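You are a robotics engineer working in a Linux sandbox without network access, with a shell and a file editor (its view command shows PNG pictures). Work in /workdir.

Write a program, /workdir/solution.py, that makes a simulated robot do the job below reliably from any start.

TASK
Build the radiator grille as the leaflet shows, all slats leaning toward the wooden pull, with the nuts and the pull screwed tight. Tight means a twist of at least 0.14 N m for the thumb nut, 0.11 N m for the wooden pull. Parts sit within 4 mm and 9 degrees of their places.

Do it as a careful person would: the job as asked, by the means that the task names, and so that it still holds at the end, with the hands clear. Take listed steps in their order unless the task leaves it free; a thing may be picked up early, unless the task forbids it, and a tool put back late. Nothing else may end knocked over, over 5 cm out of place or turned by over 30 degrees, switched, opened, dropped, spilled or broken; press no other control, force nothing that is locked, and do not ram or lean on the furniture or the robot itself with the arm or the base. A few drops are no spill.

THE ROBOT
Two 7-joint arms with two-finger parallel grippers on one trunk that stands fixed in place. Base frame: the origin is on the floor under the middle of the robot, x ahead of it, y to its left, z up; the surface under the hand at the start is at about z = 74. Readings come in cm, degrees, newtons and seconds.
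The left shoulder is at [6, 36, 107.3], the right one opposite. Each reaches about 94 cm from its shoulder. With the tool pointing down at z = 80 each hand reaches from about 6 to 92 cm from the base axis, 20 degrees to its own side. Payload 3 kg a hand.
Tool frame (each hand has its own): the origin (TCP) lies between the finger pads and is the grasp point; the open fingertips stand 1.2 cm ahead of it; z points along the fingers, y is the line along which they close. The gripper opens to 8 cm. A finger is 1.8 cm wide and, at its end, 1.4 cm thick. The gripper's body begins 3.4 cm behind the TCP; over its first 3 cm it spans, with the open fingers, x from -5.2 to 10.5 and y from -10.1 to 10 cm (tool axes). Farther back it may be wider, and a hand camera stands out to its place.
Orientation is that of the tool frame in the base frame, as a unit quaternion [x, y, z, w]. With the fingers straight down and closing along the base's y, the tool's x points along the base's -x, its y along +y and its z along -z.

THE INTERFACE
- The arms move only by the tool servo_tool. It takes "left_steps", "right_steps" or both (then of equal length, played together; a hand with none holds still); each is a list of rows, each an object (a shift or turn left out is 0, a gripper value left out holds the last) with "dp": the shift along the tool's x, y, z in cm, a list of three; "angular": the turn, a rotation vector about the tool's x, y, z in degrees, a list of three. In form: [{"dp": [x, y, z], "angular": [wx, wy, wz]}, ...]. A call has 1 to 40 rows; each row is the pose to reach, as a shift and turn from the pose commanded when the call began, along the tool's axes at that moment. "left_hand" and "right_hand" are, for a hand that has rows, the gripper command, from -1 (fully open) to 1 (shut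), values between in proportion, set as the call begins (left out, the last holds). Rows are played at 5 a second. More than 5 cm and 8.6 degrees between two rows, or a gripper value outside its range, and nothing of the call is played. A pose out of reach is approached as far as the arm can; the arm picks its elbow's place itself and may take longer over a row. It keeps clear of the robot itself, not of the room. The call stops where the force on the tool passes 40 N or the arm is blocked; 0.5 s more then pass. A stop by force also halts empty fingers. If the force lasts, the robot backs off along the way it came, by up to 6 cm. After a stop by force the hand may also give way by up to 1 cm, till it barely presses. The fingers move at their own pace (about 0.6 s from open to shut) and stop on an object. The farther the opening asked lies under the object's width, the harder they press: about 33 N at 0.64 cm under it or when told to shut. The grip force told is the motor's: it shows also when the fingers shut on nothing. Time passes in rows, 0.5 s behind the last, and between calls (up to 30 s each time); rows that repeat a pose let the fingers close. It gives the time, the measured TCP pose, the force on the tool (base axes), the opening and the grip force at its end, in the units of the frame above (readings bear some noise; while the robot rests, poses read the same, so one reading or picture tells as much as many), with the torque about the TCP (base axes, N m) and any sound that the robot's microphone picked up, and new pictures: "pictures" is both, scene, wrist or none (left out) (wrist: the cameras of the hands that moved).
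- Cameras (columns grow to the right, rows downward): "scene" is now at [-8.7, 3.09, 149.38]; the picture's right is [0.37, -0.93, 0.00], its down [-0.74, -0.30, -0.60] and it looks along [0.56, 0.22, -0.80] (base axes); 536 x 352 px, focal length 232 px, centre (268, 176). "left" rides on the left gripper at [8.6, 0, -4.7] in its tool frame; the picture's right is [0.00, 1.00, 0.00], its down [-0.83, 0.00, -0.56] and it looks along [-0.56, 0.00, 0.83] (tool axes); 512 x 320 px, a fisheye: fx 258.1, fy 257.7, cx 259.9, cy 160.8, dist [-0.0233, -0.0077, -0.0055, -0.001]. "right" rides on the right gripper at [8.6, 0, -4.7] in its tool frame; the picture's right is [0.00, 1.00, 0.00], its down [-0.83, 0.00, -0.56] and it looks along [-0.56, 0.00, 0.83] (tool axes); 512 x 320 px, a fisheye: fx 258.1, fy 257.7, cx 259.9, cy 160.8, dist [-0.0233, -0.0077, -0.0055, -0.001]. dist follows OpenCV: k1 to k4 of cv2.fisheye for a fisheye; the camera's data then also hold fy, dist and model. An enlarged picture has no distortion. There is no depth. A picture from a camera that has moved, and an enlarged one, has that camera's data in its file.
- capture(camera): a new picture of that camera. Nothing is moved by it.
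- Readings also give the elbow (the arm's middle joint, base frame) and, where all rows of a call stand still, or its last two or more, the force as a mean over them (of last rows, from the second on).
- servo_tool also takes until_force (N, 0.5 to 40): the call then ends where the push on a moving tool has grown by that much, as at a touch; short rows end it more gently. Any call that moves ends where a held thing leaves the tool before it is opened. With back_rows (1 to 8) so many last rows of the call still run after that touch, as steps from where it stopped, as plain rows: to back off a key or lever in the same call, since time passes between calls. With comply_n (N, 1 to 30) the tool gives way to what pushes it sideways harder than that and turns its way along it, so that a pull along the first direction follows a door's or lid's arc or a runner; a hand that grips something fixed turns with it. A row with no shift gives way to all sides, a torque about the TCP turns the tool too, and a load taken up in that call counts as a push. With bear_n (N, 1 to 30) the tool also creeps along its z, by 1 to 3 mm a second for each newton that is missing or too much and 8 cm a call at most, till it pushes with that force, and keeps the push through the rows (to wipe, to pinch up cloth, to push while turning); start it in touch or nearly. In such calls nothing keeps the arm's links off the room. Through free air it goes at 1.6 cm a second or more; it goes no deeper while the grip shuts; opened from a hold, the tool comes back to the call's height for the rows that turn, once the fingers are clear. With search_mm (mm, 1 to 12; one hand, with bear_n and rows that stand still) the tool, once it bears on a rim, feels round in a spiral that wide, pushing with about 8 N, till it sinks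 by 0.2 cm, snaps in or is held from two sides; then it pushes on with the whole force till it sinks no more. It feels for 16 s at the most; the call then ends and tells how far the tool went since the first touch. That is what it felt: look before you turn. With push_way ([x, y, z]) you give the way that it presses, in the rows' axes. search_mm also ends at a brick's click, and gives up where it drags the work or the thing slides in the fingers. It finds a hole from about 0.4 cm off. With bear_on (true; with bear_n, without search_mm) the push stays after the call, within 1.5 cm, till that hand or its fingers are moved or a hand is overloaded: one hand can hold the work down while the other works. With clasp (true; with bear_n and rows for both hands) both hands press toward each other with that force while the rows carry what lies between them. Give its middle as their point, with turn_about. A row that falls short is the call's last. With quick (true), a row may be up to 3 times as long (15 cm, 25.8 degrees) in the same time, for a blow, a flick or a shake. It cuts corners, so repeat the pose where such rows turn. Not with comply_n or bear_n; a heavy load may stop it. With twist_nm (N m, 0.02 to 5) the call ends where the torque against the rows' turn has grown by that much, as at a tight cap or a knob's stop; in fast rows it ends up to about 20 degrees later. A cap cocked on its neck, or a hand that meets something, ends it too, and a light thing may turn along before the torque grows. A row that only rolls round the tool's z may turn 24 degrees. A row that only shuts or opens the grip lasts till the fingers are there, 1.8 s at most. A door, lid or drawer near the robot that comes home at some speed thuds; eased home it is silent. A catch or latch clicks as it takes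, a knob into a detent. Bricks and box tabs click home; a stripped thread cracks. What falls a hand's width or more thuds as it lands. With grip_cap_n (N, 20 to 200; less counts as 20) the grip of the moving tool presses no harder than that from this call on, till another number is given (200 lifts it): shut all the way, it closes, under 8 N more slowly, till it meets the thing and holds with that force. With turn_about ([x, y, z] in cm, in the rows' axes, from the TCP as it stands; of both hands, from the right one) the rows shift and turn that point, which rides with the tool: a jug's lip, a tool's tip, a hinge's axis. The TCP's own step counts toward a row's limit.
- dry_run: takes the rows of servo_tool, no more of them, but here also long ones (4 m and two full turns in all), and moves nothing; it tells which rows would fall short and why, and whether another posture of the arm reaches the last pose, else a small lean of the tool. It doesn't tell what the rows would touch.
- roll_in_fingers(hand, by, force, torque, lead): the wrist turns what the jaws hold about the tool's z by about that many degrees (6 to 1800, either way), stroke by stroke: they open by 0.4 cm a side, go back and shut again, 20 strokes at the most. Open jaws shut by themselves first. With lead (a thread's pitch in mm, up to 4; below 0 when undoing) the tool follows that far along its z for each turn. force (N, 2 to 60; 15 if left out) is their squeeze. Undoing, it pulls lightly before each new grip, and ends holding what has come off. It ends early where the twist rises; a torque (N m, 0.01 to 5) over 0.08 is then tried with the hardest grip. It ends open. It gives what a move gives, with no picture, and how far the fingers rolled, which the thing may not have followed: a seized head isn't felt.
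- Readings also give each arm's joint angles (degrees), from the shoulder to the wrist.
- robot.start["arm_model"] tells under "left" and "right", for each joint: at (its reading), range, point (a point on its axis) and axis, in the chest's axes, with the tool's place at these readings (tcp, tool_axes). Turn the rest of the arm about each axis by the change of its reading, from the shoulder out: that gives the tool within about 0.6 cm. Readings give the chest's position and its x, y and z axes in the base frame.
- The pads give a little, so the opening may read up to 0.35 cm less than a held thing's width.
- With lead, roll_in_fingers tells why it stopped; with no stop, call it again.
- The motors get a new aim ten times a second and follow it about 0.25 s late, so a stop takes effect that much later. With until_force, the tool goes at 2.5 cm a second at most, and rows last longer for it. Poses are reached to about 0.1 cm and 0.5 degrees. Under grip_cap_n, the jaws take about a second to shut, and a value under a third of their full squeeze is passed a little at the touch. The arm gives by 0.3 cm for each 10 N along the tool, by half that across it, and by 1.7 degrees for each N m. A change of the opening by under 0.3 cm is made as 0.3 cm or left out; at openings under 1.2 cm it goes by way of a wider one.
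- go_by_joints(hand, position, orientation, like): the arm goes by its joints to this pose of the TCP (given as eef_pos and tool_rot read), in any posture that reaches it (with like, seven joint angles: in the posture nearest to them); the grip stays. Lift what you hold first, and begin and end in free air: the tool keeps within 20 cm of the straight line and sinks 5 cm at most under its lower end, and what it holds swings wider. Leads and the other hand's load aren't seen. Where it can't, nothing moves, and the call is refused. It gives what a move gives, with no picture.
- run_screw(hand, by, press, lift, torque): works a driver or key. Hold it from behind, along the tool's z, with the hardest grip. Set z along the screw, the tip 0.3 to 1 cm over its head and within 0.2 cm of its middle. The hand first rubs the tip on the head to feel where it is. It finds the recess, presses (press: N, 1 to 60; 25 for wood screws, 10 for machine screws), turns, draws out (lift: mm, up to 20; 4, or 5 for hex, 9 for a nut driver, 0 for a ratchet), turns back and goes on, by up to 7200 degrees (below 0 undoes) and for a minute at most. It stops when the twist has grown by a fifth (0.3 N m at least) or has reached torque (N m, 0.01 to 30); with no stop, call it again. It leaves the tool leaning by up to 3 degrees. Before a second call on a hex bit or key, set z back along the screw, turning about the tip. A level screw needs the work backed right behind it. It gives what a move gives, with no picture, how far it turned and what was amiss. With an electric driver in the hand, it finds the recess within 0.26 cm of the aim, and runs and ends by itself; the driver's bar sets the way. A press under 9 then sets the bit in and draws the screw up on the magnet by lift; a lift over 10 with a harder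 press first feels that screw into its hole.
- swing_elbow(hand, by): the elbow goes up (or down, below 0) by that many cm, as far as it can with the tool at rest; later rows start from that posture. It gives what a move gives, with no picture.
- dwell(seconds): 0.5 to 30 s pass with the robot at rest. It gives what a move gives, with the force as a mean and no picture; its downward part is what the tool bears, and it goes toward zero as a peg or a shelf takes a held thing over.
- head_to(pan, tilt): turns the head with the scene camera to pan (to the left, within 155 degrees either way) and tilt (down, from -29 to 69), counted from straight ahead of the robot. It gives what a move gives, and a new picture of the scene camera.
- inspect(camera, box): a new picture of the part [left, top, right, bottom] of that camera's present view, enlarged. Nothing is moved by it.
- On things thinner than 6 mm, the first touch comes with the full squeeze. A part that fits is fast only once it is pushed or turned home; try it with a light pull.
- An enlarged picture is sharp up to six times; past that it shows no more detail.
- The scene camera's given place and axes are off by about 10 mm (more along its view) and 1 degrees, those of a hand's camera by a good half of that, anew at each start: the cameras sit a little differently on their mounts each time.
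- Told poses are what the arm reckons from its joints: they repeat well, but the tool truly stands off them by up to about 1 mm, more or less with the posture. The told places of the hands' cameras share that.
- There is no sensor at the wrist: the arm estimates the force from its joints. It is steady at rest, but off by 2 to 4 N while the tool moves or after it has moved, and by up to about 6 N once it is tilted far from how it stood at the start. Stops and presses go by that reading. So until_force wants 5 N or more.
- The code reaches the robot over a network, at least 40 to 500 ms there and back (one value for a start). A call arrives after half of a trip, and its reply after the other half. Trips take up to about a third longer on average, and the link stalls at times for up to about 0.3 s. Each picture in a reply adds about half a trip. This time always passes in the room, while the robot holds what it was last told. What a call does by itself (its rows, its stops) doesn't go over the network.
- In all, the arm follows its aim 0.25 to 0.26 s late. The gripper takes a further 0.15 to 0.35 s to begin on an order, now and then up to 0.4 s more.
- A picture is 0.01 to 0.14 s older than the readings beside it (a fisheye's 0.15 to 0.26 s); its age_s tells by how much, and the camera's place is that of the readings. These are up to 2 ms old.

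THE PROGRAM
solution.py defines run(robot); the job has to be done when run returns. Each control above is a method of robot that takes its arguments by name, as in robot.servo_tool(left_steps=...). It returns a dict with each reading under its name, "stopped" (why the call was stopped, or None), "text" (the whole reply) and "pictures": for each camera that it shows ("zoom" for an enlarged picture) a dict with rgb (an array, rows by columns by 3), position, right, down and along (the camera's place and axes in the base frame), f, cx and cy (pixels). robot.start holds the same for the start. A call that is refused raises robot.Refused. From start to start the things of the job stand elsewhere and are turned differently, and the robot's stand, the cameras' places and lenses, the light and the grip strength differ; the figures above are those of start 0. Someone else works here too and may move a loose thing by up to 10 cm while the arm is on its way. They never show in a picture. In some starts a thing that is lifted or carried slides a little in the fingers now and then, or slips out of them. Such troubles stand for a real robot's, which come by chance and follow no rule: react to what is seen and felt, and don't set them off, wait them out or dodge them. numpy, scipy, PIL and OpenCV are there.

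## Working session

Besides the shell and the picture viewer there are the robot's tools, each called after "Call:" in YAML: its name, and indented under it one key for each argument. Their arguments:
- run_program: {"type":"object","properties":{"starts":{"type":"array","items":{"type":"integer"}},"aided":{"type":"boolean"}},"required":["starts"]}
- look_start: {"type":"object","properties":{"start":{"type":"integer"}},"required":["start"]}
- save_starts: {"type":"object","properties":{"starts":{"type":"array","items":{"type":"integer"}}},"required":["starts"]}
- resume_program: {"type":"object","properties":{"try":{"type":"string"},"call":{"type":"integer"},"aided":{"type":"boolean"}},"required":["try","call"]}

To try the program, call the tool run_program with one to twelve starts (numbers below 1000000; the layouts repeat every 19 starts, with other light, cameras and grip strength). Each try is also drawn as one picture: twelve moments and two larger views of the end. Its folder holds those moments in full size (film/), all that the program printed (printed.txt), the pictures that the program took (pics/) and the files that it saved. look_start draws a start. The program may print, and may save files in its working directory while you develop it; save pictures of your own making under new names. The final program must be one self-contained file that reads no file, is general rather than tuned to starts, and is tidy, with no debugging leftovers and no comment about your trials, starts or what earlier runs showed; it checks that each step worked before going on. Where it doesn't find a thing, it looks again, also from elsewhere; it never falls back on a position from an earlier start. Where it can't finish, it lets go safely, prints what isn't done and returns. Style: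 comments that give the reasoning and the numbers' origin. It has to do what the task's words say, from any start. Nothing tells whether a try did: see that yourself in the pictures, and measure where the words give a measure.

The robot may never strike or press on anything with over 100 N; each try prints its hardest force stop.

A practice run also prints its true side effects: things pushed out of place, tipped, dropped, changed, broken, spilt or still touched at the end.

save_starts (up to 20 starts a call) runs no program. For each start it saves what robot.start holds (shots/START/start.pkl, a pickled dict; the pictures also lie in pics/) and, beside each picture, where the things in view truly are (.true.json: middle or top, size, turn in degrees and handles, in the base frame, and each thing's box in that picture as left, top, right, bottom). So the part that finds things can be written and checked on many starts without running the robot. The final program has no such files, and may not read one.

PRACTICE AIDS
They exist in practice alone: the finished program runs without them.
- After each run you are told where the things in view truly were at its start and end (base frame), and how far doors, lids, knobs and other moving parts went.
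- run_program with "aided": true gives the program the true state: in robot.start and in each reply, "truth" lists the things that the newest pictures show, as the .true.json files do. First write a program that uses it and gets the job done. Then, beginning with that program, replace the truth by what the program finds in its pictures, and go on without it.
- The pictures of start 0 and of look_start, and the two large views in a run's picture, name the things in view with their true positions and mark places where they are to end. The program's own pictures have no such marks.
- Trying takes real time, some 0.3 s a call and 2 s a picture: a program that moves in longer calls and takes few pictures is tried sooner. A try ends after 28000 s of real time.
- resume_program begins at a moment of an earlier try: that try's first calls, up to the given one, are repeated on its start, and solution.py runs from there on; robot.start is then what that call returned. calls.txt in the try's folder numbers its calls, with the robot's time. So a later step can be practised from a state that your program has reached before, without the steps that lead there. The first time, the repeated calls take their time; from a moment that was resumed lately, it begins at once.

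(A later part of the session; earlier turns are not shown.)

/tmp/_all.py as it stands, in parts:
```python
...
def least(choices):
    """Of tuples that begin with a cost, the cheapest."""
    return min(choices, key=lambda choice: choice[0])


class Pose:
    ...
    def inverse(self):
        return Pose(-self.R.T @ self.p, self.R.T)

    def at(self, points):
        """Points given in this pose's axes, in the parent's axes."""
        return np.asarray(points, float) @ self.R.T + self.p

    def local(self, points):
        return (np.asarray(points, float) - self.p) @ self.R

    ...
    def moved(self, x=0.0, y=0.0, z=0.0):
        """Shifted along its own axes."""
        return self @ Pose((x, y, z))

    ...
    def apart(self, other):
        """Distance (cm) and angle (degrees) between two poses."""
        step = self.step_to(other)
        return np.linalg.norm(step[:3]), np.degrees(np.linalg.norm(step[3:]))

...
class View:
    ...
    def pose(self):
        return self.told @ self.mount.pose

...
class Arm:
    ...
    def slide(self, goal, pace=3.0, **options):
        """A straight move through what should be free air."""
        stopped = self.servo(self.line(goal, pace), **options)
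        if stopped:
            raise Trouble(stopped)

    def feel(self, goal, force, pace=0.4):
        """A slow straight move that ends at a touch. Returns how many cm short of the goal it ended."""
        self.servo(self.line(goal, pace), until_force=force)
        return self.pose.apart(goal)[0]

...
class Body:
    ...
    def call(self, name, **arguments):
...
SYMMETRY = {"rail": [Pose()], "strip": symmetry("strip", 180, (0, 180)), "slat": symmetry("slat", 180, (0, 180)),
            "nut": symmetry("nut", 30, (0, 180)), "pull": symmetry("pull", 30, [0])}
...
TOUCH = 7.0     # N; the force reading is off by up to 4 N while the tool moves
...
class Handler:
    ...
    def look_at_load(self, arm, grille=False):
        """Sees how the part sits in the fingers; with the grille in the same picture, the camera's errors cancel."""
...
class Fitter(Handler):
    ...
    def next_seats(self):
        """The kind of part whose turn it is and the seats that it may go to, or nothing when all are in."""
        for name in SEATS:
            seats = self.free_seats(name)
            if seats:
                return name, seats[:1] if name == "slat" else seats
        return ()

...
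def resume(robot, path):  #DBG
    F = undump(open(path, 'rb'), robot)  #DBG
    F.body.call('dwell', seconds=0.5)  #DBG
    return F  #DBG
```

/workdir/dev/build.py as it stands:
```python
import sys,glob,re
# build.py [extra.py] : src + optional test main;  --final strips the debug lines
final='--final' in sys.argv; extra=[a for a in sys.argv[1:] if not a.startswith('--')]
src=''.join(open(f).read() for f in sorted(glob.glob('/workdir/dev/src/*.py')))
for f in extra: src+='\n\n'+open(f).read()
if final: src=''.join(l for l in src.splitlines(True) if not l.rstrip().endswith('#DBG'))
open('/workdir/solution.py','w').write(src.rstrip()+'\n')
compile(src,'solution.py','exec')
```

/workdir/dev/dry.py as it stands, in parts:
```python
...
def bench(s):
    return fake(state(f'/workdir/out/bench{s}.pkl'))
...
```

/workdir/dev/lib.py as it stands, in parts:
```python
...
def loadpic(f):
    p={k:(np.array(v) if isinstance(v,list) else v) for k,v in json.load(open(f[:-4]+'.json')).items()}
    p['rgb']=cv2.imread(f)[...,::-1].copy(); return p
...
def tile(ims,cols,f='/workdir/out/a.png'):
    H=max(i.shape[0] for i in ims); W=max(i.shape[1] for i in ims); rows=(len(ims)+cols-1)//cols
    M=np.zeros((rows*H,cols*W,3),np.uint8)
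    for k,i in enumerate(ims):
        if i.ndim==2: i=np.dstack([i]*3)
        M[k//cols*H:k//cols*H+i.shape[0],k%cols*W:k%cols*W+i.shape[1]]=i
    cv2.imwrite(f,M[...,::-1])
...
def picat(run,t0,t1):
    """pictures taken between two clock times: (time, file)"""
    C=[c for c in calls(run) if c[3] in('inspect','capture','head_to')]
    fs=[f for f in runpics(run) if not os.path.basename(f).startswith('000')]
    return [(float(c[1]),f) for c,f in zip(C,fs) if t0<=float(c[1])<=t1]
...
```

View /workdir/out/a.png

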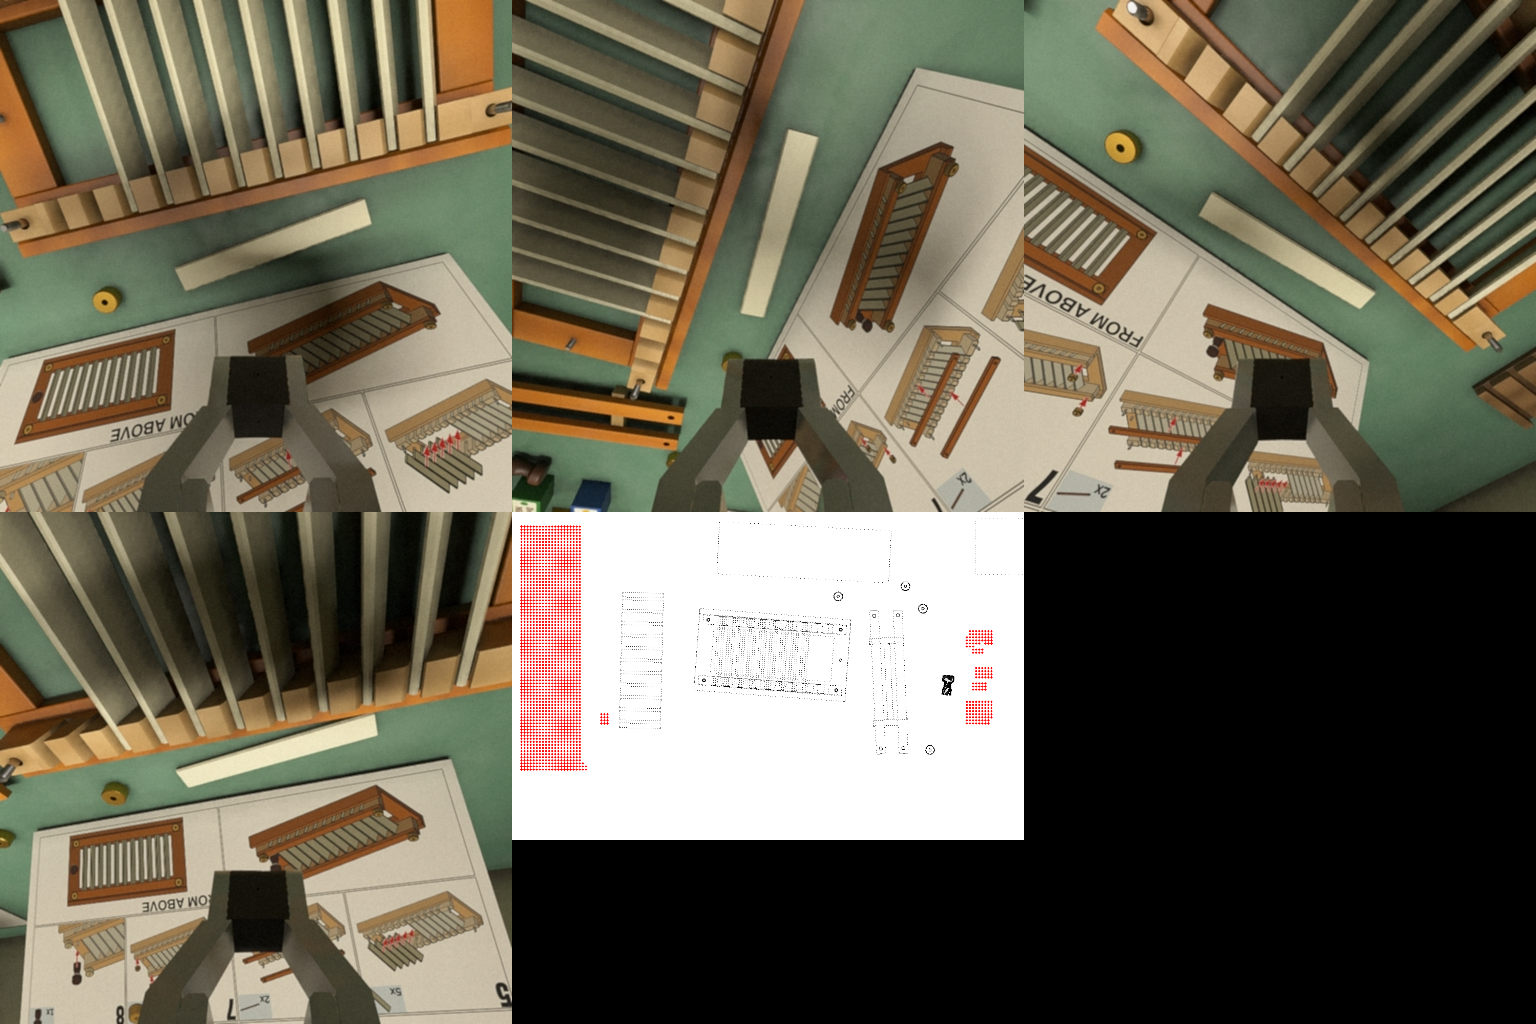

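```bash
cd /workdir/runs; for s in 60 61 62 63 64 68 69; do echo == $s; grep -nE "DROPPED|TROUBLE" 029_start$s/log.txt | grep -v "slipped out\|get tight" | cut -c1-150 | head -30; grep -c "slipped out" 029_start$s/log.txt; done
```

```text
== 60
30:DROPPED rail [44.98 11.67 86.57] 172.8
42:DROPPED rail [45.48  5.39 94.82] 254.7
54:DROPPED rail [53.96  1.75 88.55] 308.4
66:DROPPED rail [51.65  4.77 89.61] 363.6
115:DROPPED slat [55.91  9.58 86.46] 644.6
177:DROPPED strip [48.12 12.53 87.11] 1010.3
197:TROUBLE 1125.5 stopped in row 2 (left hand): the force on the tool passed its limit at 40 N (the readings are from after the stop); the commanded 
6
== 61
25:DROPPED rail [62.43 14.5  87.89] 166.6
105:TROUBLE 744.1 the slat stays 0.7 cm short of its place
125:TROUBLE 891.7 the slat doesn't sit in its place
141:DROPPED strip [69.54 15.89 86.91] 1009.1
151:DROPPED strip [58.57  7.68 87.85] 1075.7
209:TROUBLE 1792.8 the fingers shut to 0.0 cm, which isn't the nut's width
231:DROPPED nut [51.99 10.92 87.3 ] 2025.9
4
== 62
16:DROPPED rail [35.57 15.02 85.74] 104.2
35:DROPPED rail [42.1  10.38 86.17] 231.5
54:DROPPED rail [44.95  0.19 90.45] 356.0
67:DROPPED rail [50.22  1.17 86.49] 423.5
117:DROPPED slat [58.15  6.47 86.55] 755.5
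207:TROUBLE 1403.7 the right hand can't reach [63. 25. 88.]
9
== 63
33:DROPPED rail [44.12 12.65 87.24] 186.1
82:DROPPED slat [67.92 29.88 86.38] 483.4
128:DROPPED slat [62.52  4.16 86.9 ] 777.3
151:DROPPED slat [63.26  2.03 86.47] 940.7
175:DROPPED strip [70.86  9.3  87.05] 1096.0
231:DROPPED nut [69.16 -8.13 87.38] 1593.3
8
== 64
17:DROPPED rail [41.46 21.58 86.59] 83.2
70:TROUBLE 335.9 the slat stays 0.4 cm short of its place
98:TROUBLE 465.8 the slat stays 0.3 cm short of its place
120:TROUBLE 556.1 the slat stays 0.3 cm short of its place
148:TROUBLE 685.5 the slat stays 0.3 cm short of its place
167:DROPPED slat [49.37 15.34 86.23] 793.1
176:DROPPED slat [48.12  6.65 84.96] 844.8
228:TROUBLE 1111.0 the slat stays 0.3 cm short of its place
282:DROPPED nut [ 41.27 -17.71  87.33] 1340.6
294:DROPPED nut [49.25 -2.19 87.32] 1395.7
303:TROUBLE 1445.1 the fingers shut to 0.0 cm, which isn't the nut's width
313:DROPPED nut [46.21  0.91 87.24] 1520.7
7
== 68
17:DROPPED rail [53.08 13.11 86.75] 91.7
42:DROPPED slat [64.9  32.47 87.17] 238.0
61:TROUBLE 315.3 the slat doesn't sit in its place
108:TROUBLE 570.9 the slat stays 0.3 cm short of its place
117:DROPPED slat [42.71  0.1  86.49] 634.2
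132:DROPPED slat [43.9   0.97 86.23] 731.3
161:DROPPED slat [56.2  -4.33 86.93] 939.8
173:TROUBLE 1013.7 the fingers shut to 0.0 cm, which isn't the slat's width
182:TROUBLE 1090.2 the fingers shut to 0.0 cm, which isn't the slat's width
192:TROUBLE 1167.0 the fingers met something on the way down to the slat
201:TROUBLE 1241.7 the fingers shut to 0.0 cm, which isn't the slat's width
207:TROUBLE 1294.6 no hand can get at the slat
224:TROUBLE 1503.9 no hand can get at the slat
241:DROPPED slat [48.3  -5.19 87.48] 1675.5
359:TROUBLE 2873.4 the pull doesn't sit in its place
6
== 69
59:DROPPED slat [55.21 23.53 87.06] 337.2
79:TROUBLE 546.3 the slat doesn't sit in its place
117:DROPPED slat [56.57 31.06 87.81] 772.4
144:TROUBLE 922.9 the slat stays 0.5 cm short of its place
177:DROPPED strip [56.25  9.18 87.04] 1125.9
187:DROPPED strip [56.87 12.45 87.01] 1181.3
221:TROUBLE 1350.3 the nut isn't where it was seen
254:DROPPED nut [ 47.12 -10.39  85.77] 1642.5
264:DROPPED nut [ 47.15 -10.38  87.34] 1700.7
288:TROUBLE 1966.2 the fingers met something on the way down to the nut
8
```

```bash
cd /workdir/runs; sed -n 176,222p 029_start60/log.txt | cut -c1-230; echo; sed -n 17,72p 029_start64/log.txt | cut -c1-200; grep -n "40 N" 029_start64/log.txt | cut -c1-250
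```

```text
  load 0.97 0.88 frame moved [ 0.07 -0.03] 0.5 slid [ 0.18 -0.07 -0.14] [ 0.   -0.26  0.12]
DROPPED strip [48.12 12.53 87.11] 1010.3
TROUBLE 1010.3 a part has slipped out of the fingers
survey: grille 0.91 [55.66 12.28 74.  ] -90.86
survey: gone [('strip', array([48., 13., 87.]))]
seek 7 strip from [48.05 12.54 87.11] found [42.12  9.65 74.45] up [ 0.  0. -1.] [0.81 1.   0.84 0.81] sure 0.76
somehow right strip [42.12  9.65 74.45] up [ 0.  0. -1.] tool z [ 0.  0. -1.] width 0 then False toll 24.0 cost 24.13
  sight strip 1.0 [42.19  9.78 74.85] 88.15 moved [0.15 0.06]
  sight strip 1.0 [42.19  9.78 74.85] 88.18 moved [0.   0.03]
   [servo_tool 1062s] stopped in row 11 (right hand): the force on the tool changed by as much as was asked; the commanded pose now lies on the row's line, as far along as the tool got
  dragged [-2.  0.  0.] [2.2 2.  4.2]
seek 8 strip from [40.19  9.78 74.45] found [40.13  9.62 74.43] up [ 0.  0. -1.] [ inf 1.   0.87 0.85] sure 0.8
choose left strip [40.13  9.62 74.03] 89 place [48.15 12.42 78.4 ] 89 cost 3.47
  sight strip 1.0 [40.1   9.64 74.03] -90.98 moved [0.03 0.03]
  sight strip 0.99 [40.1   9.62 74.03] -90.98 moved [0.02 0.01]
  load 0.98 0.84 frame moved [0.01 0.02] 0.09 slid [ 0.04 -0.01  0.04] [0.   0.16 0.04]
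  load 1.0 1 frame moved [0. 0.] 0.0 slid [-0.04 -0.08 -0.25] [ 0.   -1.02  0.16]
  ends [-0.78 -1.35] [ 0.8  1.4 -1.3]
  short -0.01 [-1.2  3.8  8.2]
  pressed 0.03 [-1.3  2.8  8.3]
   [servo_tool 1126s] stopped in row 2 (left hand): the force on the tool passed its limit at 40 N (the readings are from after the stop); the commanded pose is now the measured one
TROUBLE 1125.5 stopped in row 2 (left hand): the force on the tool passed its limit at 40 N (the readings are from after the stop); the commanded pose is now the measured one
survey: grille 0.73 [55.66 12.28 74.  ] -90.83
survey: grille 0.62 [56.36 12.24 74.  ] -90.79
survey: grille 0.48 [58.9  12.18 74.  ] -90.77
survey: grille 0.73 [55.66 12.28 74.  ] -90.83
survey: grille 0.33 [56.76  8.53 74.  ] -94.02
survey: grille 0.38 [58.85  8.97 74.  ] -90.89
survey: grille 0.46 [55.62  8.5  74.  ] -90.8
survey: grille 0.35 [56.66 15.95 74.  ] -86.92
survey: grille 0.37 [58.95 15.82 74.  ] -90.92
survey: grille 0.44 [55.71 15.77 74.  ] -90.85
survey: grille 0.28 [49.46 32.84 74.  ] -18.24
survey: grille 0.26 [49.69 34.62 74.  ] -16.72
survey: grille 0.25 [49.05 30.65 74.  ] -16.08
survey: grille 0.25 [52.56 31.99 74.  ] -19.65
survey: grille 0.24 [53.03 33.6  74.  ] -16.01
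survey: grille 0.26 [52.18 29.95 74.  ] -19.83
survey: grille 0.25 [45.76 33.67 74.  ] -16.5
survey: grille 0.24 [46.69 35.85 74.  ] -17.69
survey: grille 0.27 [45.84 31.98 74.  ] -17.16
survey: gone []
seek 9 strip from [48.1  12.41 79.02] found [48.22 12.43 78.84] up [0. 0. 1.] [0.52 0.99 0.56 0.85] sure 0.51
  confirm 4 0.99 [-0.05  0.06  0.04] 0.67 off 0.1
counted in strip 0.0
choose left nut [ 46.73 -24.58  74.  ] 149 place [62.74 -4.02 79.2 ] 89 cost 1.25
  sight nut 0.99 [ 46.58 -24.45  74.  ] -27.99 moved [0.2  3.37]

DROPPED rail [41.46 21.58 86.59] 83.2
TROUBLE 83.2 a part has slipped out of the fingers
survey: grille 0.94 [48.72 21.09 74.  ] -93.71
survey: gone [('rail', array([41., 22., 87.]))]
  sight rail 0.95 [27.53 23.64 74.  ] -85.5 moved [0.11 0.28]
seek 1 rail from [41.46 21.58 86.6 ] found [41.17 21.67 76.9 ] up [0. 0. 1.] [0.59 0.89 0.65 0.79] sure 0.51
  confirm 4 0.88 [-0.07 -0.08 -0.  ] 0.69 off 0.13
counted in rail 0.0
choose right rail [27.53 23.64 74.  ] -85 place [56.05 20.68 75.4 ] -93 cost 3.2
  sight rail 0.97 [27.59 23.7  74.  ] -85.74 moved [0.09 0.25]
  sight rail 0.96 [27.61 23.73 74.  ] -85.72 moved [0.04 0.02]
  load 0.94 0.81 frame moved [-0.   -0.03] -0.22 slid [ 0.01 -0.17 -0.02] [-0.01  0.05 -0.01]
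  load 0.95 1 frame moved [0. 0.] 0.0 slid [ 0.04  0.01 -0.01] [-0.02  0.05  0.01]
  ends [-0.81 -0.78] [ 0.5  1.3 -0.6]
  short 0.02 [ 0.  -1.7  5.8]
  confirm 2 0.87 [-0.03 -0.01 -0.03] 0.45 off 0.06
choose left slat [63.95 57.32 74.6 ] -86 place [49.6  34.68 76.1 ] -4 cost 2.52
  sight slat 1.0 [64.12 57.43 74.6 ] 94.59 moved [0.2  0.29]
  sight slat 0.97 [64.08 57.46 74.6 ] 94.64 moved [0.04 0.05]
  load 1.0 0.88 frame moved [-0.03  0.18] 0.25 slid [ 0.1  -0.03 -0.09] [ 0.01 -0.2  -0.18]
  early 0.1 short 0.04
  confirm 2 0.77 [-0.    0.12  0.19] 3.04 off 0.25
choose left slat [49.08 56.21 74.6 ] -86 place [49.35 32.26 76.1 ] -4 cost 5.11
  sight slat 0.99 [49.21 56.33 74.6 ] 94.62 moved [0.18 0.42]
  sight slat 0.99 [49.19 56.32 74.6 ] 94.6 moved [0.02 0.01]
  load 1.0 0.89 frame moved [-0.    0.02] -0.04 slid [ 0.25 -0.04  0.3 ] [0.01 3.5  0.11]
  early 0.1 short 0.09
  confirm 2 0.87 [-0.08 -0.05  0.  ] 1.23 off 0.17
choose left slat [46.1  56.02 74.6 ] -86 place [49.18 29.67 76.1 ] -4 cost 4.98
  sight slat 1.0 [46.24 56.04 74.6 ] 94.65 moved [0.14 0.3 ]
  sight slat 0.98 [46.22 56.09 74.6 ] 94.64 moved [0.06 0.01]
  load 0.98 0.87 frame moved [-0.01  0.06] 0.04 slid [ 0.24 -0.13 -0.1 ] [-0.01 -1.13 -0.21]
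   [servo_tool 265s] stopped in row 17 (left hand): the force on the tool changed by as much as was asked; the commanded pose now lies on the row's line, as far along as the tool got
  early 0.1 short 0.42
  load 0.97 0.9 frame moved [-0.    0.01] -0.01 slid [0.1  0.02 0.15] [ 0.05 -0.07  0.17]
   [servo_tool 272s] stopped in row 17 (left hand): the force on the tool changed by as much as was asked; the commanded pose now lies on the row's line, as far along as the tool got
  early 0.1 short 0.38
  load 0.98 0.86 frame moved [ 0.02 -0.  ] 0.13 slid [-0.42 -0.02  0.02] [ 0.   -2.46 -0.08]
  early 0.1 short 0.06
  confirm 2 0.9 [ 0.04  0.01 -0.03] 0.48 off 0.06
choose left slat [60.95 57.07 74.6 ] -86 place [48.99 27.11 76.1 ] -4 cost 5.04
  sight slat 0.89 [60.72 56.57 74.6 ] 94.55 moved [0.55 0.34]
  sight slat 0.87 [61.4  56.31 74.6 ] 94.65 moved [0.73 0.1 ]
  load 1.0 0.86 frame moved [0.01 0.02] -0.02 slid [ 0.29 -0.03 -0.06] [-0.05 -1.54 -0.25]
   [servo_tool 318s] stopped in row 16 (left hand): the force on the tool changed by as much as was asked; the commanded pose now lies on the row's line, as far along as the tool got
  early 0.1 short 0.49
  load 0.96 0.87 frame moved [0. 0.] 0.09 slid [-0.02  0.01  0.06] [-0.01 -2.51 -0.01]
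   [servo_tool 326s] stopped in row 16 (left hand): the force on the tool changed by as much as was asked; the commanded pose now lies on the row's line, as far along as the tool got
  early 0.1 short 0.4
  load 0.9 0.88 frame moved [0.   0.02] -0.02 slid [ 0.04 -0.02  0.03] [ 0.01 -0.63  0.07]
   [servo_tool 334s] stopped in row 18 (left hand): the force on the tool changed by as much as was asked; the commanded pose now lies on the row's line, as far along as the tool got
  early 0.1 short 0.41
  load 0.89 0.88 frame moved [0.02 0.01] 0.01 slid [ 0.09 -0.03  0.26] [0.03 2.21 0.32]
TROUBLE 335.9 the slat stays 0.4 cm short of its place
set down slat [ 51.99 -14.    74.07] 0.07 tool z [-0.05 -0.   -1.  ] cost 0.3 2
survey: grille 0.9 [48.7  21.18 74.  ] -93.7
209:   [servo_tool 1034s] stopped in row 1 (left hand): the force on the tool passed its limit at 40 N (the readings are from after the stop); the commanded pose is now the measured one
```

```bash
cd /workdir/runs; grep -n -B8 -A3 "1126s" 029_start60/trace.txt | cut -c1-200; grep -n -B10 -A6 "servo_tool 1034s" 029_start64/trace.txt | cut -c1-220; sed -n 72,150p 029_start64/log.txt | grep -v "survey\|sight\|servo_tool" | cut -c1-160
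```

```text
586-  short -0.01 [-1.2  3.8  8.2]
587-1117    servo 1 [48.3  21.36 79.78] err [0.05 0.01 0.29] [-0.24  0.01  0.23] F [ 1.7 -0.9  0.7] w 2.98 0.2
588-1118    servo 2 [48.2  21.36 82.47] err [-0.05  0.01 -0.02] [-0.24  0.01  0.23] F [-0.5 -0.7  0.4] w 2.98 0.1
589-1119    servo 3 [48.26 21.39 87.93] err [ 0.02  0.04 -0.07] [-0.08  0.01  0.23] F [ 0.7  0.6 -0.2] w 2.98 0.0
590-1119 left travel [48.    0.43 88.  ] cost 0.3216453703561531 [[ 36.  17.   4. 127.  -2.  36. -49.]]
591-1122    servo 4 [47.96  0.43 81.85] err [-0.04 -0.   -0.05] [-0.08  0.08  0.18] F [-1.4  1.5  1.3] w 0.0 34.4
592-1125    servo 10 [48.01  0.42 80.43] err [ 0.01 -0.01  0.33] [-0.16  0.    0.18] F [-1.3  2.8  8.3] w 0.0 35.2
593-  pressed 0.03 [-1.3  2.8  8.3]
594:   [servo_tool 1126s] stopped in row 2 (left hand): the force on the tool passed its limit at 40 N (the readings are from after the stop); the commanded pose is now the measured one
595-1126    servo 5 [48.02  0.49 80.43] err [-0.01 -1.94 -7.57] [-0.08 -0.08  0.02] F [-0.1  0.2  2.5] w 0.0 0.0
596-TROUBLE 1125.5 stopped in row 2 (left hand): the force on the tool passed its limit at 40 N (the readings are from after the stop); the commanded pose is now the measured one
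597-1128    servo 2 [47.99  0.4  83.48] err [-0.03 -0.09  0.05] [0. 0. 0.] F [ 0.7  2.1 -0.7] w 0.0 0.0
544-1015    servo 5 [50.02  7.08 88.15] err [-0.02 -0.07  0.07] [0.14 0.08 0.12] F [-1.1  0.6  0.2] w 1.38 0.0
545-1016 left travel [47.86 18.82 90.49] cost 0.6057647911578383 [[  7.   1.  15. 146.  -0.  33. -71.]]
546-  confirm 2 0.81 [ 0.06  0.07 -0.06] 1.91 off 0.08
547-choose left slat [37.14 55.38 74.6 ] -86 place [47.94 11.57 76.1 ] -3 cost 6.0
548-1020 left travel [37.36 52.38 88.  ] cost 2.5129289818569926 [[-27. -10.  -1. 165.  -0.  25.  67.]]
549-1026    servo 1 [37.4  52.4  87.99] err [ 0.04  0.02 -0.01] [-0.01  0.16  0.15] F [-0.1  0.4 -1. ] w 1.38 0.0
550-  sight slat 0.84 [37.52 55.38 74.6 ] 94.82 moved [0.38 0.53]
551-1029    servo 5 [37.62 54.45 79.97] err [ 0.02  0.06 -0.03] [-0.09  0.24  0.2 ] F [ 0.3 -0.3 -0.1] w 1.38 0.1
552-  sight slat 0.99 [37.52 55.4  74.6 ] 94.81 moved [0.02 0.01]
553-1033    servo 10 [37.65 54.42 77.46] err [ 0.05  0.02 -0.04] [-0.01  0.16  0.19] F [ 0.4 -0.1 -0.5] w 1.38 0.0
554:   [servo_tool 1034s] stopped in row 1 (left hand): the force on the tool passed its limit at 40 N (the readings are from after the stop); the commanded pose is now the measured one
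555-1034    servo 1 [37.65 54.42 77.49] err [ 0.05  0.02 -0.01] [-0.09  0.24  0.19] F [-0.3 -0.6  0.5] w 0.5 35.4
556-1036    servo 6 [37.58 54.44 88.02] err [-0.08 -0.03  0.02] [0. 0. 0.] F [ 1.  -1.7 -1. ] w 0.5 36.5
557-1036 left travel [48.52  4.66 88.  ] cost 1.6342819421149137 [[   6.    8.   -3.  137.  -13.   39.  -48.]
558- [  46.   23.   -3.  116.  -24.   63. -125.]]
559-  load 1.0 0.82 frame moved [-0.02  0.06] 0.13 slid [ 0.3  -0.11 -0.09] [-0.02 -1.06 -0.15]
560-1044    servo 4 [48.3   8.45 81.45] err [-0.01 -0.    0.  ] [-0.   -0.34 -0.04] F [-0.1 -0.5 -0.8] w 0.5 35.8
seek 2 slat from [ 52.   -14.    75.27] found [ 53.67 -13.98  75.24] up [0. 0. 1.] [0.73 0.91 0.75 0.99] sure 0.68
choose left slat [ 53.68 -13.98  74.04] 0 place [49.08 27.   76.1 ] -4 cost 3.95
  load 1.0 0.86 frame moved [-0.05  0.12] 0.16 slid [ 0.01 -0.04 -0.09] [-0.   -0.4  -0.29]
  early 0.3 short 0.03
  confirm 2 0.88 [ 0.02  0.02 -0.06] 0.71 off 0.07
choose left slat [52.06 56.44 74.6 ] -86 place [48.82 24.5  76.1 ] -4 cost 5.01
  load 1.0 0.86 frame moved [0.01 0.04] 0.05 slid [ 0.3  -0.03 -0.12] [-0.07 -0.82 -0.25]
  early 0.1 short 0.45
  load 0.98 0.87 frame moved [-0.    0.04] 0.03 slid [ 0.05 -0.02  0.11] [ 0.02 -0.35  0.04]
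  early 0.1 short 0.43
  load 0.93 0.86 frame moved [-0.03  0.02] -0.0 slid [0.03 0.01 0.1 ] [0.03 0.11 0.14]
  early 0.1 short 0.34
  load 0.98 0.85 frame moved [-0.01  0.  ] 0.08 slid [-0.01 -0.    0.01] [-0.02 -0.81  0.03]
TROUBLE 465.8 the slat stays 0.3 cm short of its place
set down slat [ 52.   -14.    74.03] -0.04 tool z [-0.03  0.   -1.  ] cost 0.3 2
seek 3 slat from [ 52.   -14.    75.23] found [ 52.64 -14.03  75.25] up [-0.01 -0.    1.  ] [0.76 0.91 0.76 0.99] sure 0.69
choose left slat [ 52.65 -14.03  74.05] 0 place [48.88 24.43 76.1 ] -4 cost 3.92
  load 0.98 0.85 frame moved [-0.06  0.15] 0.19 slid [ 0.25 -0.07 -0.2 ] [-0.02 -2.2  -0.42]
  early 0.4 short 0.37
  load 0.98 0.81 frame moved [-0.05  0.02] 0.08 slid [0.02 0.01 0.14] [ 0.03 -1.41  0.03]
  early 0.3 short 0.27
  load 0.98 0.85 frame moved [ 0.03 -0.01] 0.01 slid [0.18 0.02 0.04] [0.05 3.44 0.17]
  early 0.2 short 0.35
  load 0.97 0.82 frame moved [0.   0.03] -0.06 slid [ 0.01 -0.05  0.1 ] [ 0.03  0.22 -0.04]
TROUBLE 556.1 the slat stays 0.3 cm short of its place
set down slat [ 52. -14.  74.] 0.17 tool z [-0.  0. -1.] cost 0.32 2
seek 4 slat from [ 52.  -14.   75.2] found [ 52.76 -14.03  75.23] up [0. 0. 1.] [ inf 0.86 0.75 0.99] sure 0.64
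choose left slat [ 52.77 -14.03  74.03] 0 place [48.88 24.46 76.1 ] -4 cost 3.92
  load 1.0 0.85 frame moved [-0.06  0.14] 0.17 slid [ 0.02 -0.03 -0.08] [ 0.01 -0.46 -0.19]
  early 0.2 short 0.07
  confirm 2 0.96 [-0.   -0.01 -0.01] 0.35 off 0.04
choose left slat [57.99 56.86 74.6 ] -86 place [48.62 21.97 76.1 ] -4 cost 5.02
  load 0.98 0.83 frame moved [-0.01  0.02] 0.06 slid [ 0.26 -0.01 -0.17] [-0.07 -1.06 -0.33]
  early 0.1 short 0.46
  load 0.97 0.85 frame moved [0.01 0.05] 0.01 slid [ 0.09 -0.04  0.17] [0.04 0.07 0.09]
  early 0.1 short 0.33
  load 0.97 0.83 frame moved [ 0.01 -0.01] -0.01 slid [ 0.04 -0.01  0.11] [0.03 0.06 0.1 ]
  early 0.1 short 0.25
  load 0.95 0.84 frame moved [-0.01 -0.01] 0.06 slid [-0.   -0.01  0.02] [ 0.02 -0.45  0.06]
TROUBLE 685.5 the slat stays 0.3 cm short of its place
set down slat [ 52.01 -14.    74.06] 0.02 tool z [-0.02  0.   -1.  ] cost 0.31 2
```

```bash
cd /workdir/dev; ./r <<'E'
fs=picat('029_start64',305,337)
print(fs)
ims=[cv2.resize(loadpic(f)['rgb'],(768,480)) for t,f in fs if 'left' in f][:6]
tile(ims,2)
E
```

```text
[(312.7, '/workdir/runs/029_start64/pics/236_left.png'), (320.7, '/workdir/runs/029_start64/pics/242_left.png'), (328.2, '/workdir/runs/029_start64/pics/247_left.png'), (336.0, '/workdir/runs/029_start64/pics/252_left.png'), (336.4, '/workdir/runs/029_start64/pics/253_left.png')]
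```

View /workdir/out/a.png

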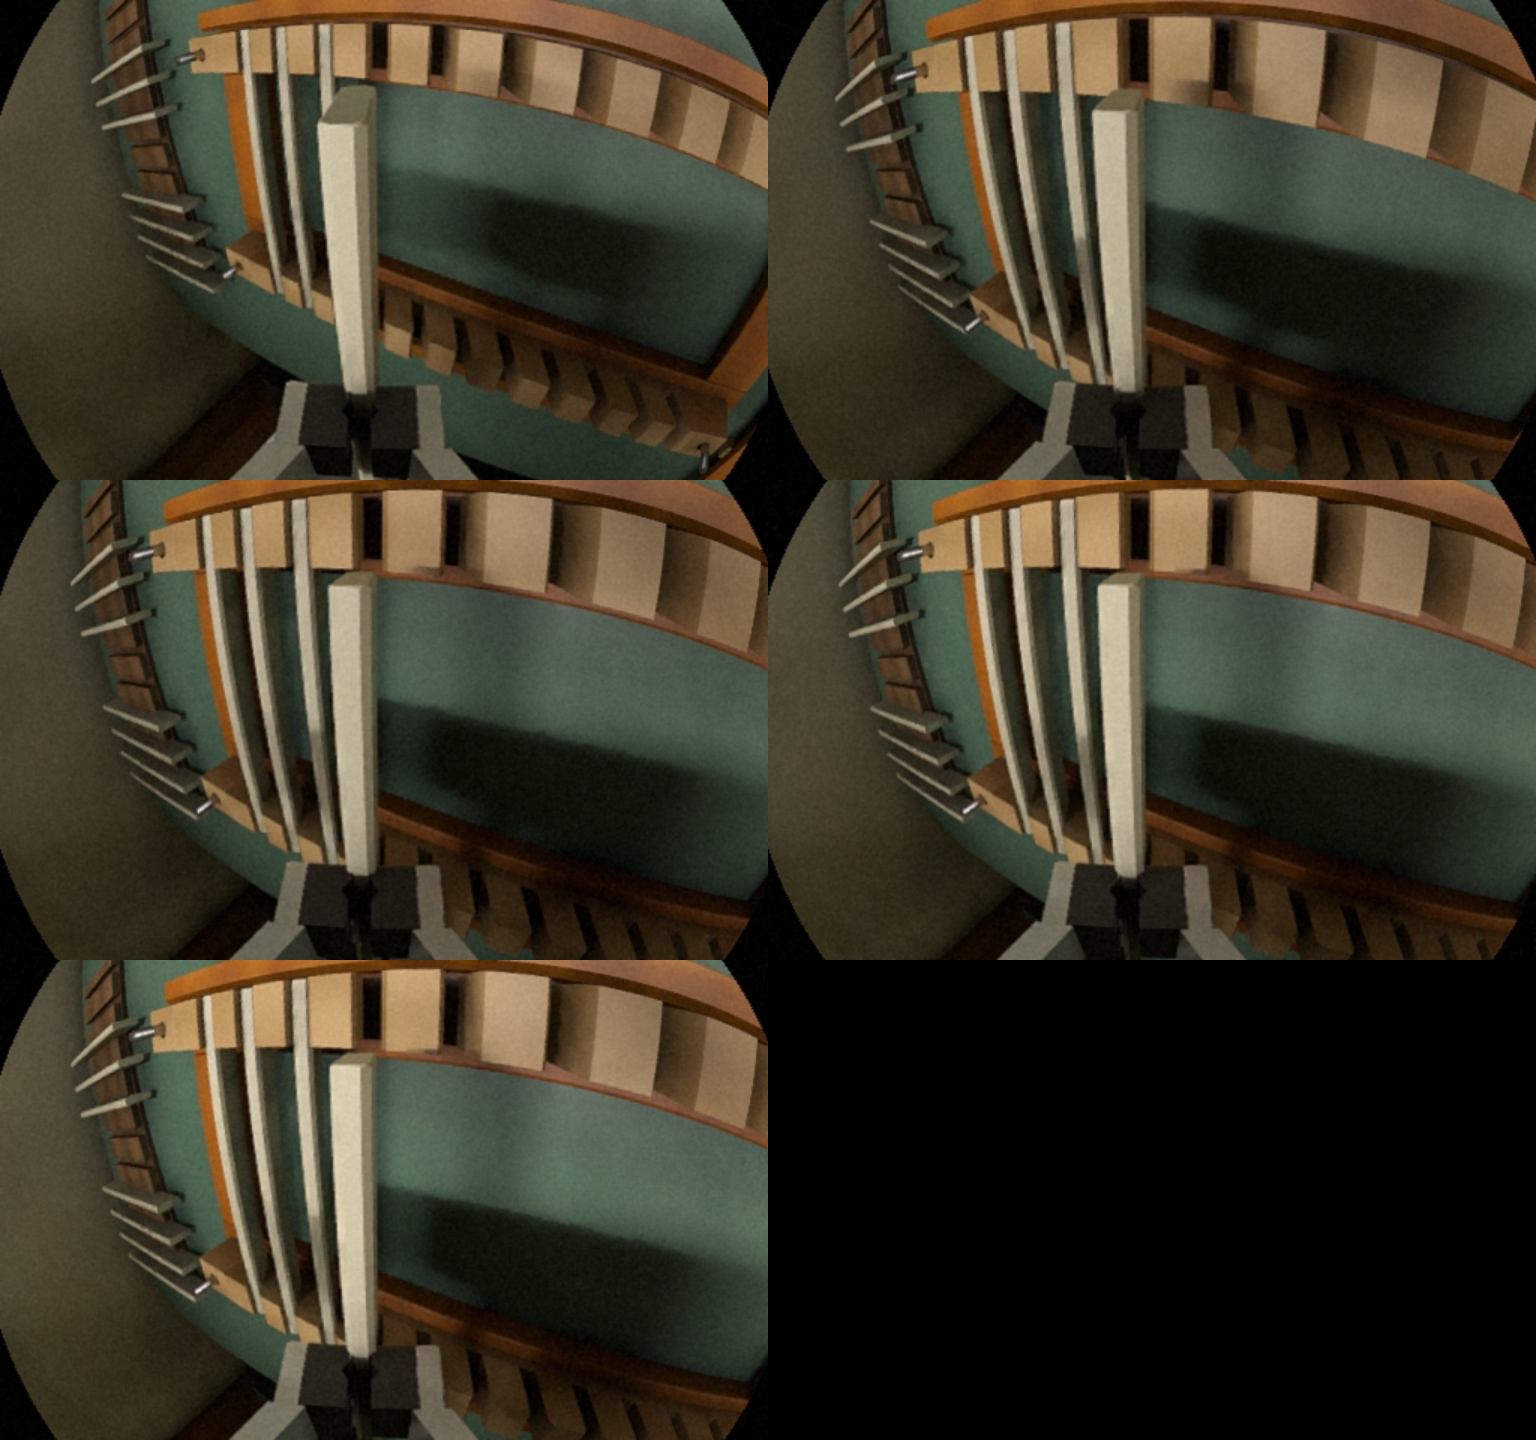

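```bash
cd /workdir/dev; ls /workdir/runs/029_start64/t*.pkl; cat > x1.py <<'E'
def run(robot):
    F = resume(robot, "/workdir/runs/029_start64/t%d.pkl" % CALL)
    arm = F.body.left; bench = F.bench
    name, (seat,) = F.next_seats()
    slat = arm.load
    seat = least((( bench.frame.pose @ seat @ s).apart(slat.pose)[1], seat @ s) for s in SYMMETRY["slat"])[1]
    for dx, dy in (0, 0), (0.15, 0), (-0.15, 0), (0.3, 0), (-0.3, 0), (0, 0.1), (0, -0.1), (0, 0):
        goal = (bench.frame.pose @ seat @ arm.hold.inverse()).moved(dx, dy)
        arm.slide(goal.moved(z=-3.4))
        short = arm.feel(goal.moved(z=-0.1), TOUCH, 0.3)
        F.body.call("dwell", seconds=0.5)
        f = arm.force
        h = arm.hold
        F.look_at_load(arm)
        ends = (bench.frame.pose @ seat).local(slat.pose.at([(8.5, 0, 0), (-8.5, 0, 0)]))
        print(dx, dy, "short", round(short, 2), "force", arm.pose.R.T @ f, "ends", ends.ravel())
        arm.slide(goal.moved(z=-6))
        F.look_at_load(arm, grille=True)
E
grep -n " 335\.\| 336\." /workdir/runs/029_start64/calls.txt
```

```text
/workdir/runs/029_start64/t1149.pkl
/workdir/runs/029_start64/t219.pkl
/workdir/runs/029_start64/t299.pkl
/workdir/runs/029_start64/t355.pkl
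/workdir/runs/029_start64/t434.pkl
/workdir/runs/029_start64/t498.pkl
/workdir/runs/029_start64/t533.pkl
/workdir/runs/029_start64/t60.pkl
/workdir/runs/029_start64/t702.pkl
/workdir/runs/029_start64/t851.pkl
/workdir/runs/029_start64/t886.pkl
/workdir/runs/029_start64/t917.pkl
/workdir/runs/029_start64/t962.pkl
218:218 335.9 s dwell
219:219 336.0 s capture
220:220 336.4 s capture
```

```bash
cd /workdir/dev; sed -i 's/% CALL/% 219/' x1.py; python3 build.py x1.py
```

```text
(no output)
```

Call:
resume_program:
  try: "029_start64"
  call: 219

```text
start 64: the program ran to its end; ended at 413 s after 57 calls; force stops 0; side effects: rg slat10 is still touched; picture: runs/030_start64/film.png
truly, at the start (base frame, cm): grille frame middle [48.5, 21.2, 77.1], turned -94.0 degrees; slotted rail middle [27.4, 23.8, 75.5], turned -86.0 degrees; cover strip middle [45.0, -2.2, 75.6], turned -4.0 degrees; slotted rail middle [33.4, 20.4, 75.5], turned -88.0 degrees; cover strip middle [44.7, -7.6, 75.6], turned -4.0 degrees; louvre slat middle [34.0, 55.2, 75.8], turned 4.0 degrees; louvre slat middle [37.0, 55.4, 75.8], turned 4.0 degrees; louvre slat middle [40.0, 55.6, 75.8], turned 4.0 degrees; louvre slat middle [43.0, 55.8, 75.8], turned 4.0 degrees; louvre slat middle [46.0, 56.1, 75.8], turned 4.0 degrees; louvre slat middle [49.0, 56.3, 75.8], turned 4.0 degrees; louvre slat middle [52.0, 56.5, 75.8], turned 4.0 degrees; louvre slat middle [54.9, 56.8, 75.8], turned 4.0 degrees; louvre slat middle [57.9, 57.0, 75.8], turned 4.0 degrees; louvre slat middle [60.9, 57.2, 75.8], turned 4.0 degrees; louvre slat middle [63.9, 57.4, 75.8], turned 4.0 degrees
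truly, at the end (base frame, cm): grille frame middle [48.5, 21.2, 77.1], turned -94.0 degrees; slotted rail middle [55.9, 20.8, 76.9], turned -94.0 degrees; cover strip middle [45.0, -2.2, 75.6], turned -4.0 degrees; slotted rail middle [41.0, 21.7, 76.9], turned -94.0 degrees; cover strip middle [44.7, -7.6, 75.6], turned -4.0 degrees; louvre slat middle [34.2, 55.1, 75.8], turned 4.0 degrees; louvre slat middle [37.2, 55.4, 75.8], turned 4.0 degrees; louvre slat middle [40.2, 55.6, 75.8], turned 4.0 degrees; louvre slat middle [43.2, 55.8, 75.8], turned 4.0 degrees; louvre slat middle [49.0, 29.1, 77.1], turned 86.0 degrees; louvre slat middle [49.1, 31.7, 77.1], turned 86.0 degrees; louvre slat middle [52.2, 56.5, 75.8], turned 4.0 degrees; louvre slat middle [55.2, 56.8, 75.8], turned 4.0 degrees; louvre slat middle [58.1, 57.0, 75.8], turned 4.0 degrees; louvre slat middle [46.3, 23.5, 82.6], turned 87.0 degrees; louvre slat middle [49.4, 34.3, 77.1], turned 86.0 degrees
0 0 short 0.18 force [-1.11 -0.96 -3.08] ends [ 8.57  0.   -0.13 -8.42  0.02  0.3 ]
0.15 0 short 0.12 force [ 0.83 -0.31 -2.25] ends [ 8.45 -0.03  0.42 -8.55  0.02  0.36]
-0.15 0 short 0.13 force [-1.09 -1.64 -2.98] ends [ 8.62 -0.01  0.85 -8.37 -0.06  0.16]
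0.3 0 short 0.17 force [ 0.31 -1.2  -4.72] ends [ 8.17 -0.02  0.39 -8.83 -0.    0.19]
-0.3 0 short 0.24 force [-0.57 -0.3  -0.45] ends [ 8.73 -0.05  0.39 -8.27  0.    0.3 ]
0 0.1 short 0.33 force [-0.05 -0.24 -0.44] ends [ 8.23  0.08  0.19 -8.76  0.14  0.86]
0 -0.1 short 0.14 force [-0.28 -0.66 -1.05] ends [ 8.25 -0.16  0.15 -8.74 -0.05  0.55]
0 0 short 0.16 force [ 0.26 -0.87 -2.95] ends [ 8.9  -0.01  0.84 -8.08  0.03  0.06]
```

```bash
cd /workdir/runs; for r in 026* 028* 029*; do echo $r $(grep -c "early" $r/log.txt) $(grep "early" $r/log.txt | awk '{printf "%s ", $4}'); done; for s in 58 61 68 69; do echo == $s; grep -B8 -A10 -m1 "slat doesn't sit" 029_start$s/log.txt | grep -v "survey\|sight" | cut -c1-170; done
```

```text
026_start38 11 0.07 0.02 0.06 0.02 0.08 0.07 0.07 0.09 0.06 0.04 0.04
026_start39 15 0.09 0.07 0.07 0.06 0.06 0.05 0.07 0.06 0.06 0.05 0.49 1.21 0.71 0.07 0.05
026_start40 11 0.08 0.04 0.03 0.01 0.04 0.06 0.05 0.05 0.05 0.03 0.05
026_start43 11 0.1 0.06 0.03 0.14 0.04 0.15 0.07 0.04 0.07 0.09 0.04
026_start46 8 0.05 0.07 0.06 0.21 0.06 0.04 0.04 0.06
026_start47 11 0.06 0.07 0.08 0.08 0.01 0.02 0.06 0.06 0.06 0.08 0.04
026_start48 14 0.04 0.1 0.11 0.04 2.4 0.03 0.05 0.08 0.05 0.05 0.04 2.28 0.66 0.18
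026_start51 0
028_start38 11 0.08 0.05 0.12 0.12 0.04 0.1 0.16 0.05 0.05 0.09 0.12
028_start40 11 0.04 0.04 0.07 0.07 0.07 0.05 0.07 0.06 0.06 0.08 0.09
028_start46 12 0.06 0.1 0.14 0.06 0.11 0.04 0.06 0.03 0.05 0.18 0.06 0.05
028_start47 11 0.12 0.05 0.01 0.04 0.06 0.03 0.02 0.05 0.08 0.06 0.01
028_start48 12 0.05 0.08 0.09 0.05 0.04 0.07 0.23 0.05 0.48 0.23 0.05 0.04
028_start51 11 0.04 0.04 0.06 0.04 0.06 0.04 0.05 0.03 0.07 0.06 0.06
028_start57 11 0.2 0.05 0.13 0.09 0.08 0.09 0.13 0.03 0.07 0.09 0.15
028_start65 11 0.24 0.05 0.08 0.04 0.08 0.06 0.05 0.09 0.02 0.07 0.05
029_start58 10 0.14 0.15 0.09 0.15 0.04 0.04 0.04 0.05 0.06 0.08
029_start60 11 0.06 0.08 0.07 0.09 0.05 0.04 0.05 0.02 0.05 0.07 0.04
029_start61 15 0.06 0.04 0.07 0.02 0.02 0.06 0.09 0.03 0.05 0.39 0.41 0.7 0.09 0.21 0.06
029_start62 11 0.03 0.14 0.07 0.05 0.15 0.07 0.05 0.07 0.03 0.05 0.06
029_start63 11 0.06 0.02 0.11 0.08 0.16 0.04 0.05 0.04 0.08 0.05 0.08
029_start64 32 0.04 0.09 0.42 0.38 0.06 0.49 0.4 0.41 0.03 0.45 0.43 0.34 0.37 0.27 0.35 0.07 0.46 0.33 0.25 0.05 0.1 0.23 0.72 0.09 0.44 0.09 0.46 0.42 0.32 0.47 0.36 0.1
029_start68 14 0.06 0.06 0.07 0.08 0.07 0.46 0.31 0.34 0.06 0.05 0.03 0.05 0.05 0.05
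029_start69 19 0.45 0.08 0.14 0.22 0.38 0.03 0.05 0.56 0.16 0.06 0.08 0.73 0.36 0.52 0.08 0.1 0.26 0.86 0.16
== 58
  short 0.01 [-2.3  1.4  5.2]
  confirm 2 0.86 [-0.03  0.14  0.01] 1.41 off 0.12
choose left slat [73.41 47.82 74.6 ] -92 place [61.07 30.11 76.1 ] -4 cost 2.07
  load 1.0 0.88 frame moved [0.06 0.09] -0.05 slid [ 0.1  -0.08 -0.1 ] [ 0.   -0.06 -0.09]
  early 0.1 short 0.14
  confirm 2 0.86 [-0.14  0.1   0.31] 6.1 off 0.33
TROUBLE 294.8 the slat doesn't sit in its place
seek 3 slat from [61.18 29.6  77.38] found [61.1  29.57 77.1 ] up [ 0.   -0.51  0.86] [ inf 0.92 0.7  0.94] sure 0.63
  confirm 4 0.91 [-0.02 -0.03 -0.05] 0.24 off 0.07
counted in slat 0.0
== 61
  early 0.1 short 0.09
  confirm 2 0.84 [ 0.1 -0.1 -0.1] 1.5 off 0.16
choose left slat [36.75 49.38 74.6 ] -89 place [62.    3.49 76.1 ] 180 cost 7.35
  load 0.87 0.83 frame moved [-0.    0.06] 0.01 slid [0.36 0.08 0.18] [-0.05 -2.14 -0.01]
  early 0.1 short 0.21
  confirm 2 0.83 [ 0.37 -0.05  0.31] 4.7 off 1.02
TROUBLE 891.7 the slat doesn't sit in its place
seek 3 slat from [61.84  2.58 77.47] found [62.67  2.6  77.57] up [-0.06  0.49 -0.87] [0.63 0.97 0.73 0.99] sure 0.7
choose left slat [62.76  3.19 76.53] -2 place [62.03  3.51 76.1 ] 180 cost 3.82
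  load 0.91 0.87 frame moved [-0.    0.04] -0.07 slid [-0.25  0.17  0.22] [-0.06  0.46 -0.01]
  early 0.1 short 0.06
== 68
seek 2 slat from [64.91 32.5  87.17] found [64.48 33.86 74.37] up [ 0.01  1.   -0.  ] [0.74 0.85 0.73 1.  ] sure 0.62
choose left slat [66.6  45.92 74.6 ] -78 place [53.14 25.03 76.1 ] 6 cost 2.38
  load 0.98 0.87 frame moved [0.01 0.16] -0.08 slid [ 0.1  -0.16 -0.06] [ 0.    0.09 -0.24]
  early 0.1 short 0.06
  confirm 2 0.85 [-0.14  0.1   0.22] 6.28 off 0.25
TROUBLE 315.3 the slat doesn't sit in its place
seek 3 slat from [53.26 24.64 77.29] found [53.15 24.56 77.05] up [0.   0.49 0.87] [0.59 0.92 0.74 0.95] sure 0.67
  confirm 4 0.93 [-0.01 -0.02 -0.09] 0.39 off 0.11
== 69
hand over [46.  0. 90.] cost 1.0
  load 0.94 1 frame moved [0. 0.] 0.0 slid [-0.09 -0.05 -0.27] [ 0.   -1.74 -0.2 ]
  load 0.98 0.89 frame moved [0.07 0.09] 0.02 slid [ 0.35 -0.13 -0.07] [ 0.02 -1.92 -0.1 ]
   [servo_tool 536s] stopped in row 17 (left hand): the force on the tool changed by as much as was asked; the commanded pose now lies on the row's line, as far along as 
  early 0.3 short 0.22
  confirm 2 0.84 [ 0.2  -0.61  0.48] 3.96 off 1.16
TROUBLE 546.3 the slat doesn't sit in its place
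seek 5 slat from [49.66 22.61 77.62] found [49.6  22.45 77.56] up [ 0.06 -0.51  0.86] [ inf 0.94 0.71 0.98] sure 0.67
choose left slat [49.53 23.06 76.53] 2 place [50.17 23.32 76.1 ] 0 cost 4.02
  load 0.98 0.88 frame moved [0.06 0.21] 0.02 slid [ 0.28 -0.14 -0.27] [ 0.01 -1.96  0.21]
   [servo_tool 606s] stopped in row 15 (left hand): the force on the tool changed by as much as was asked; the commanded pose now lies on the row's line, as far along as 
  early 0.4 short 0.38
  load 0.98 0.82 frame moved [-0.03  0.01] 0.12 slid [-0.45  0.01  0.04] [ 0.03 -3.25 -0.07]
```

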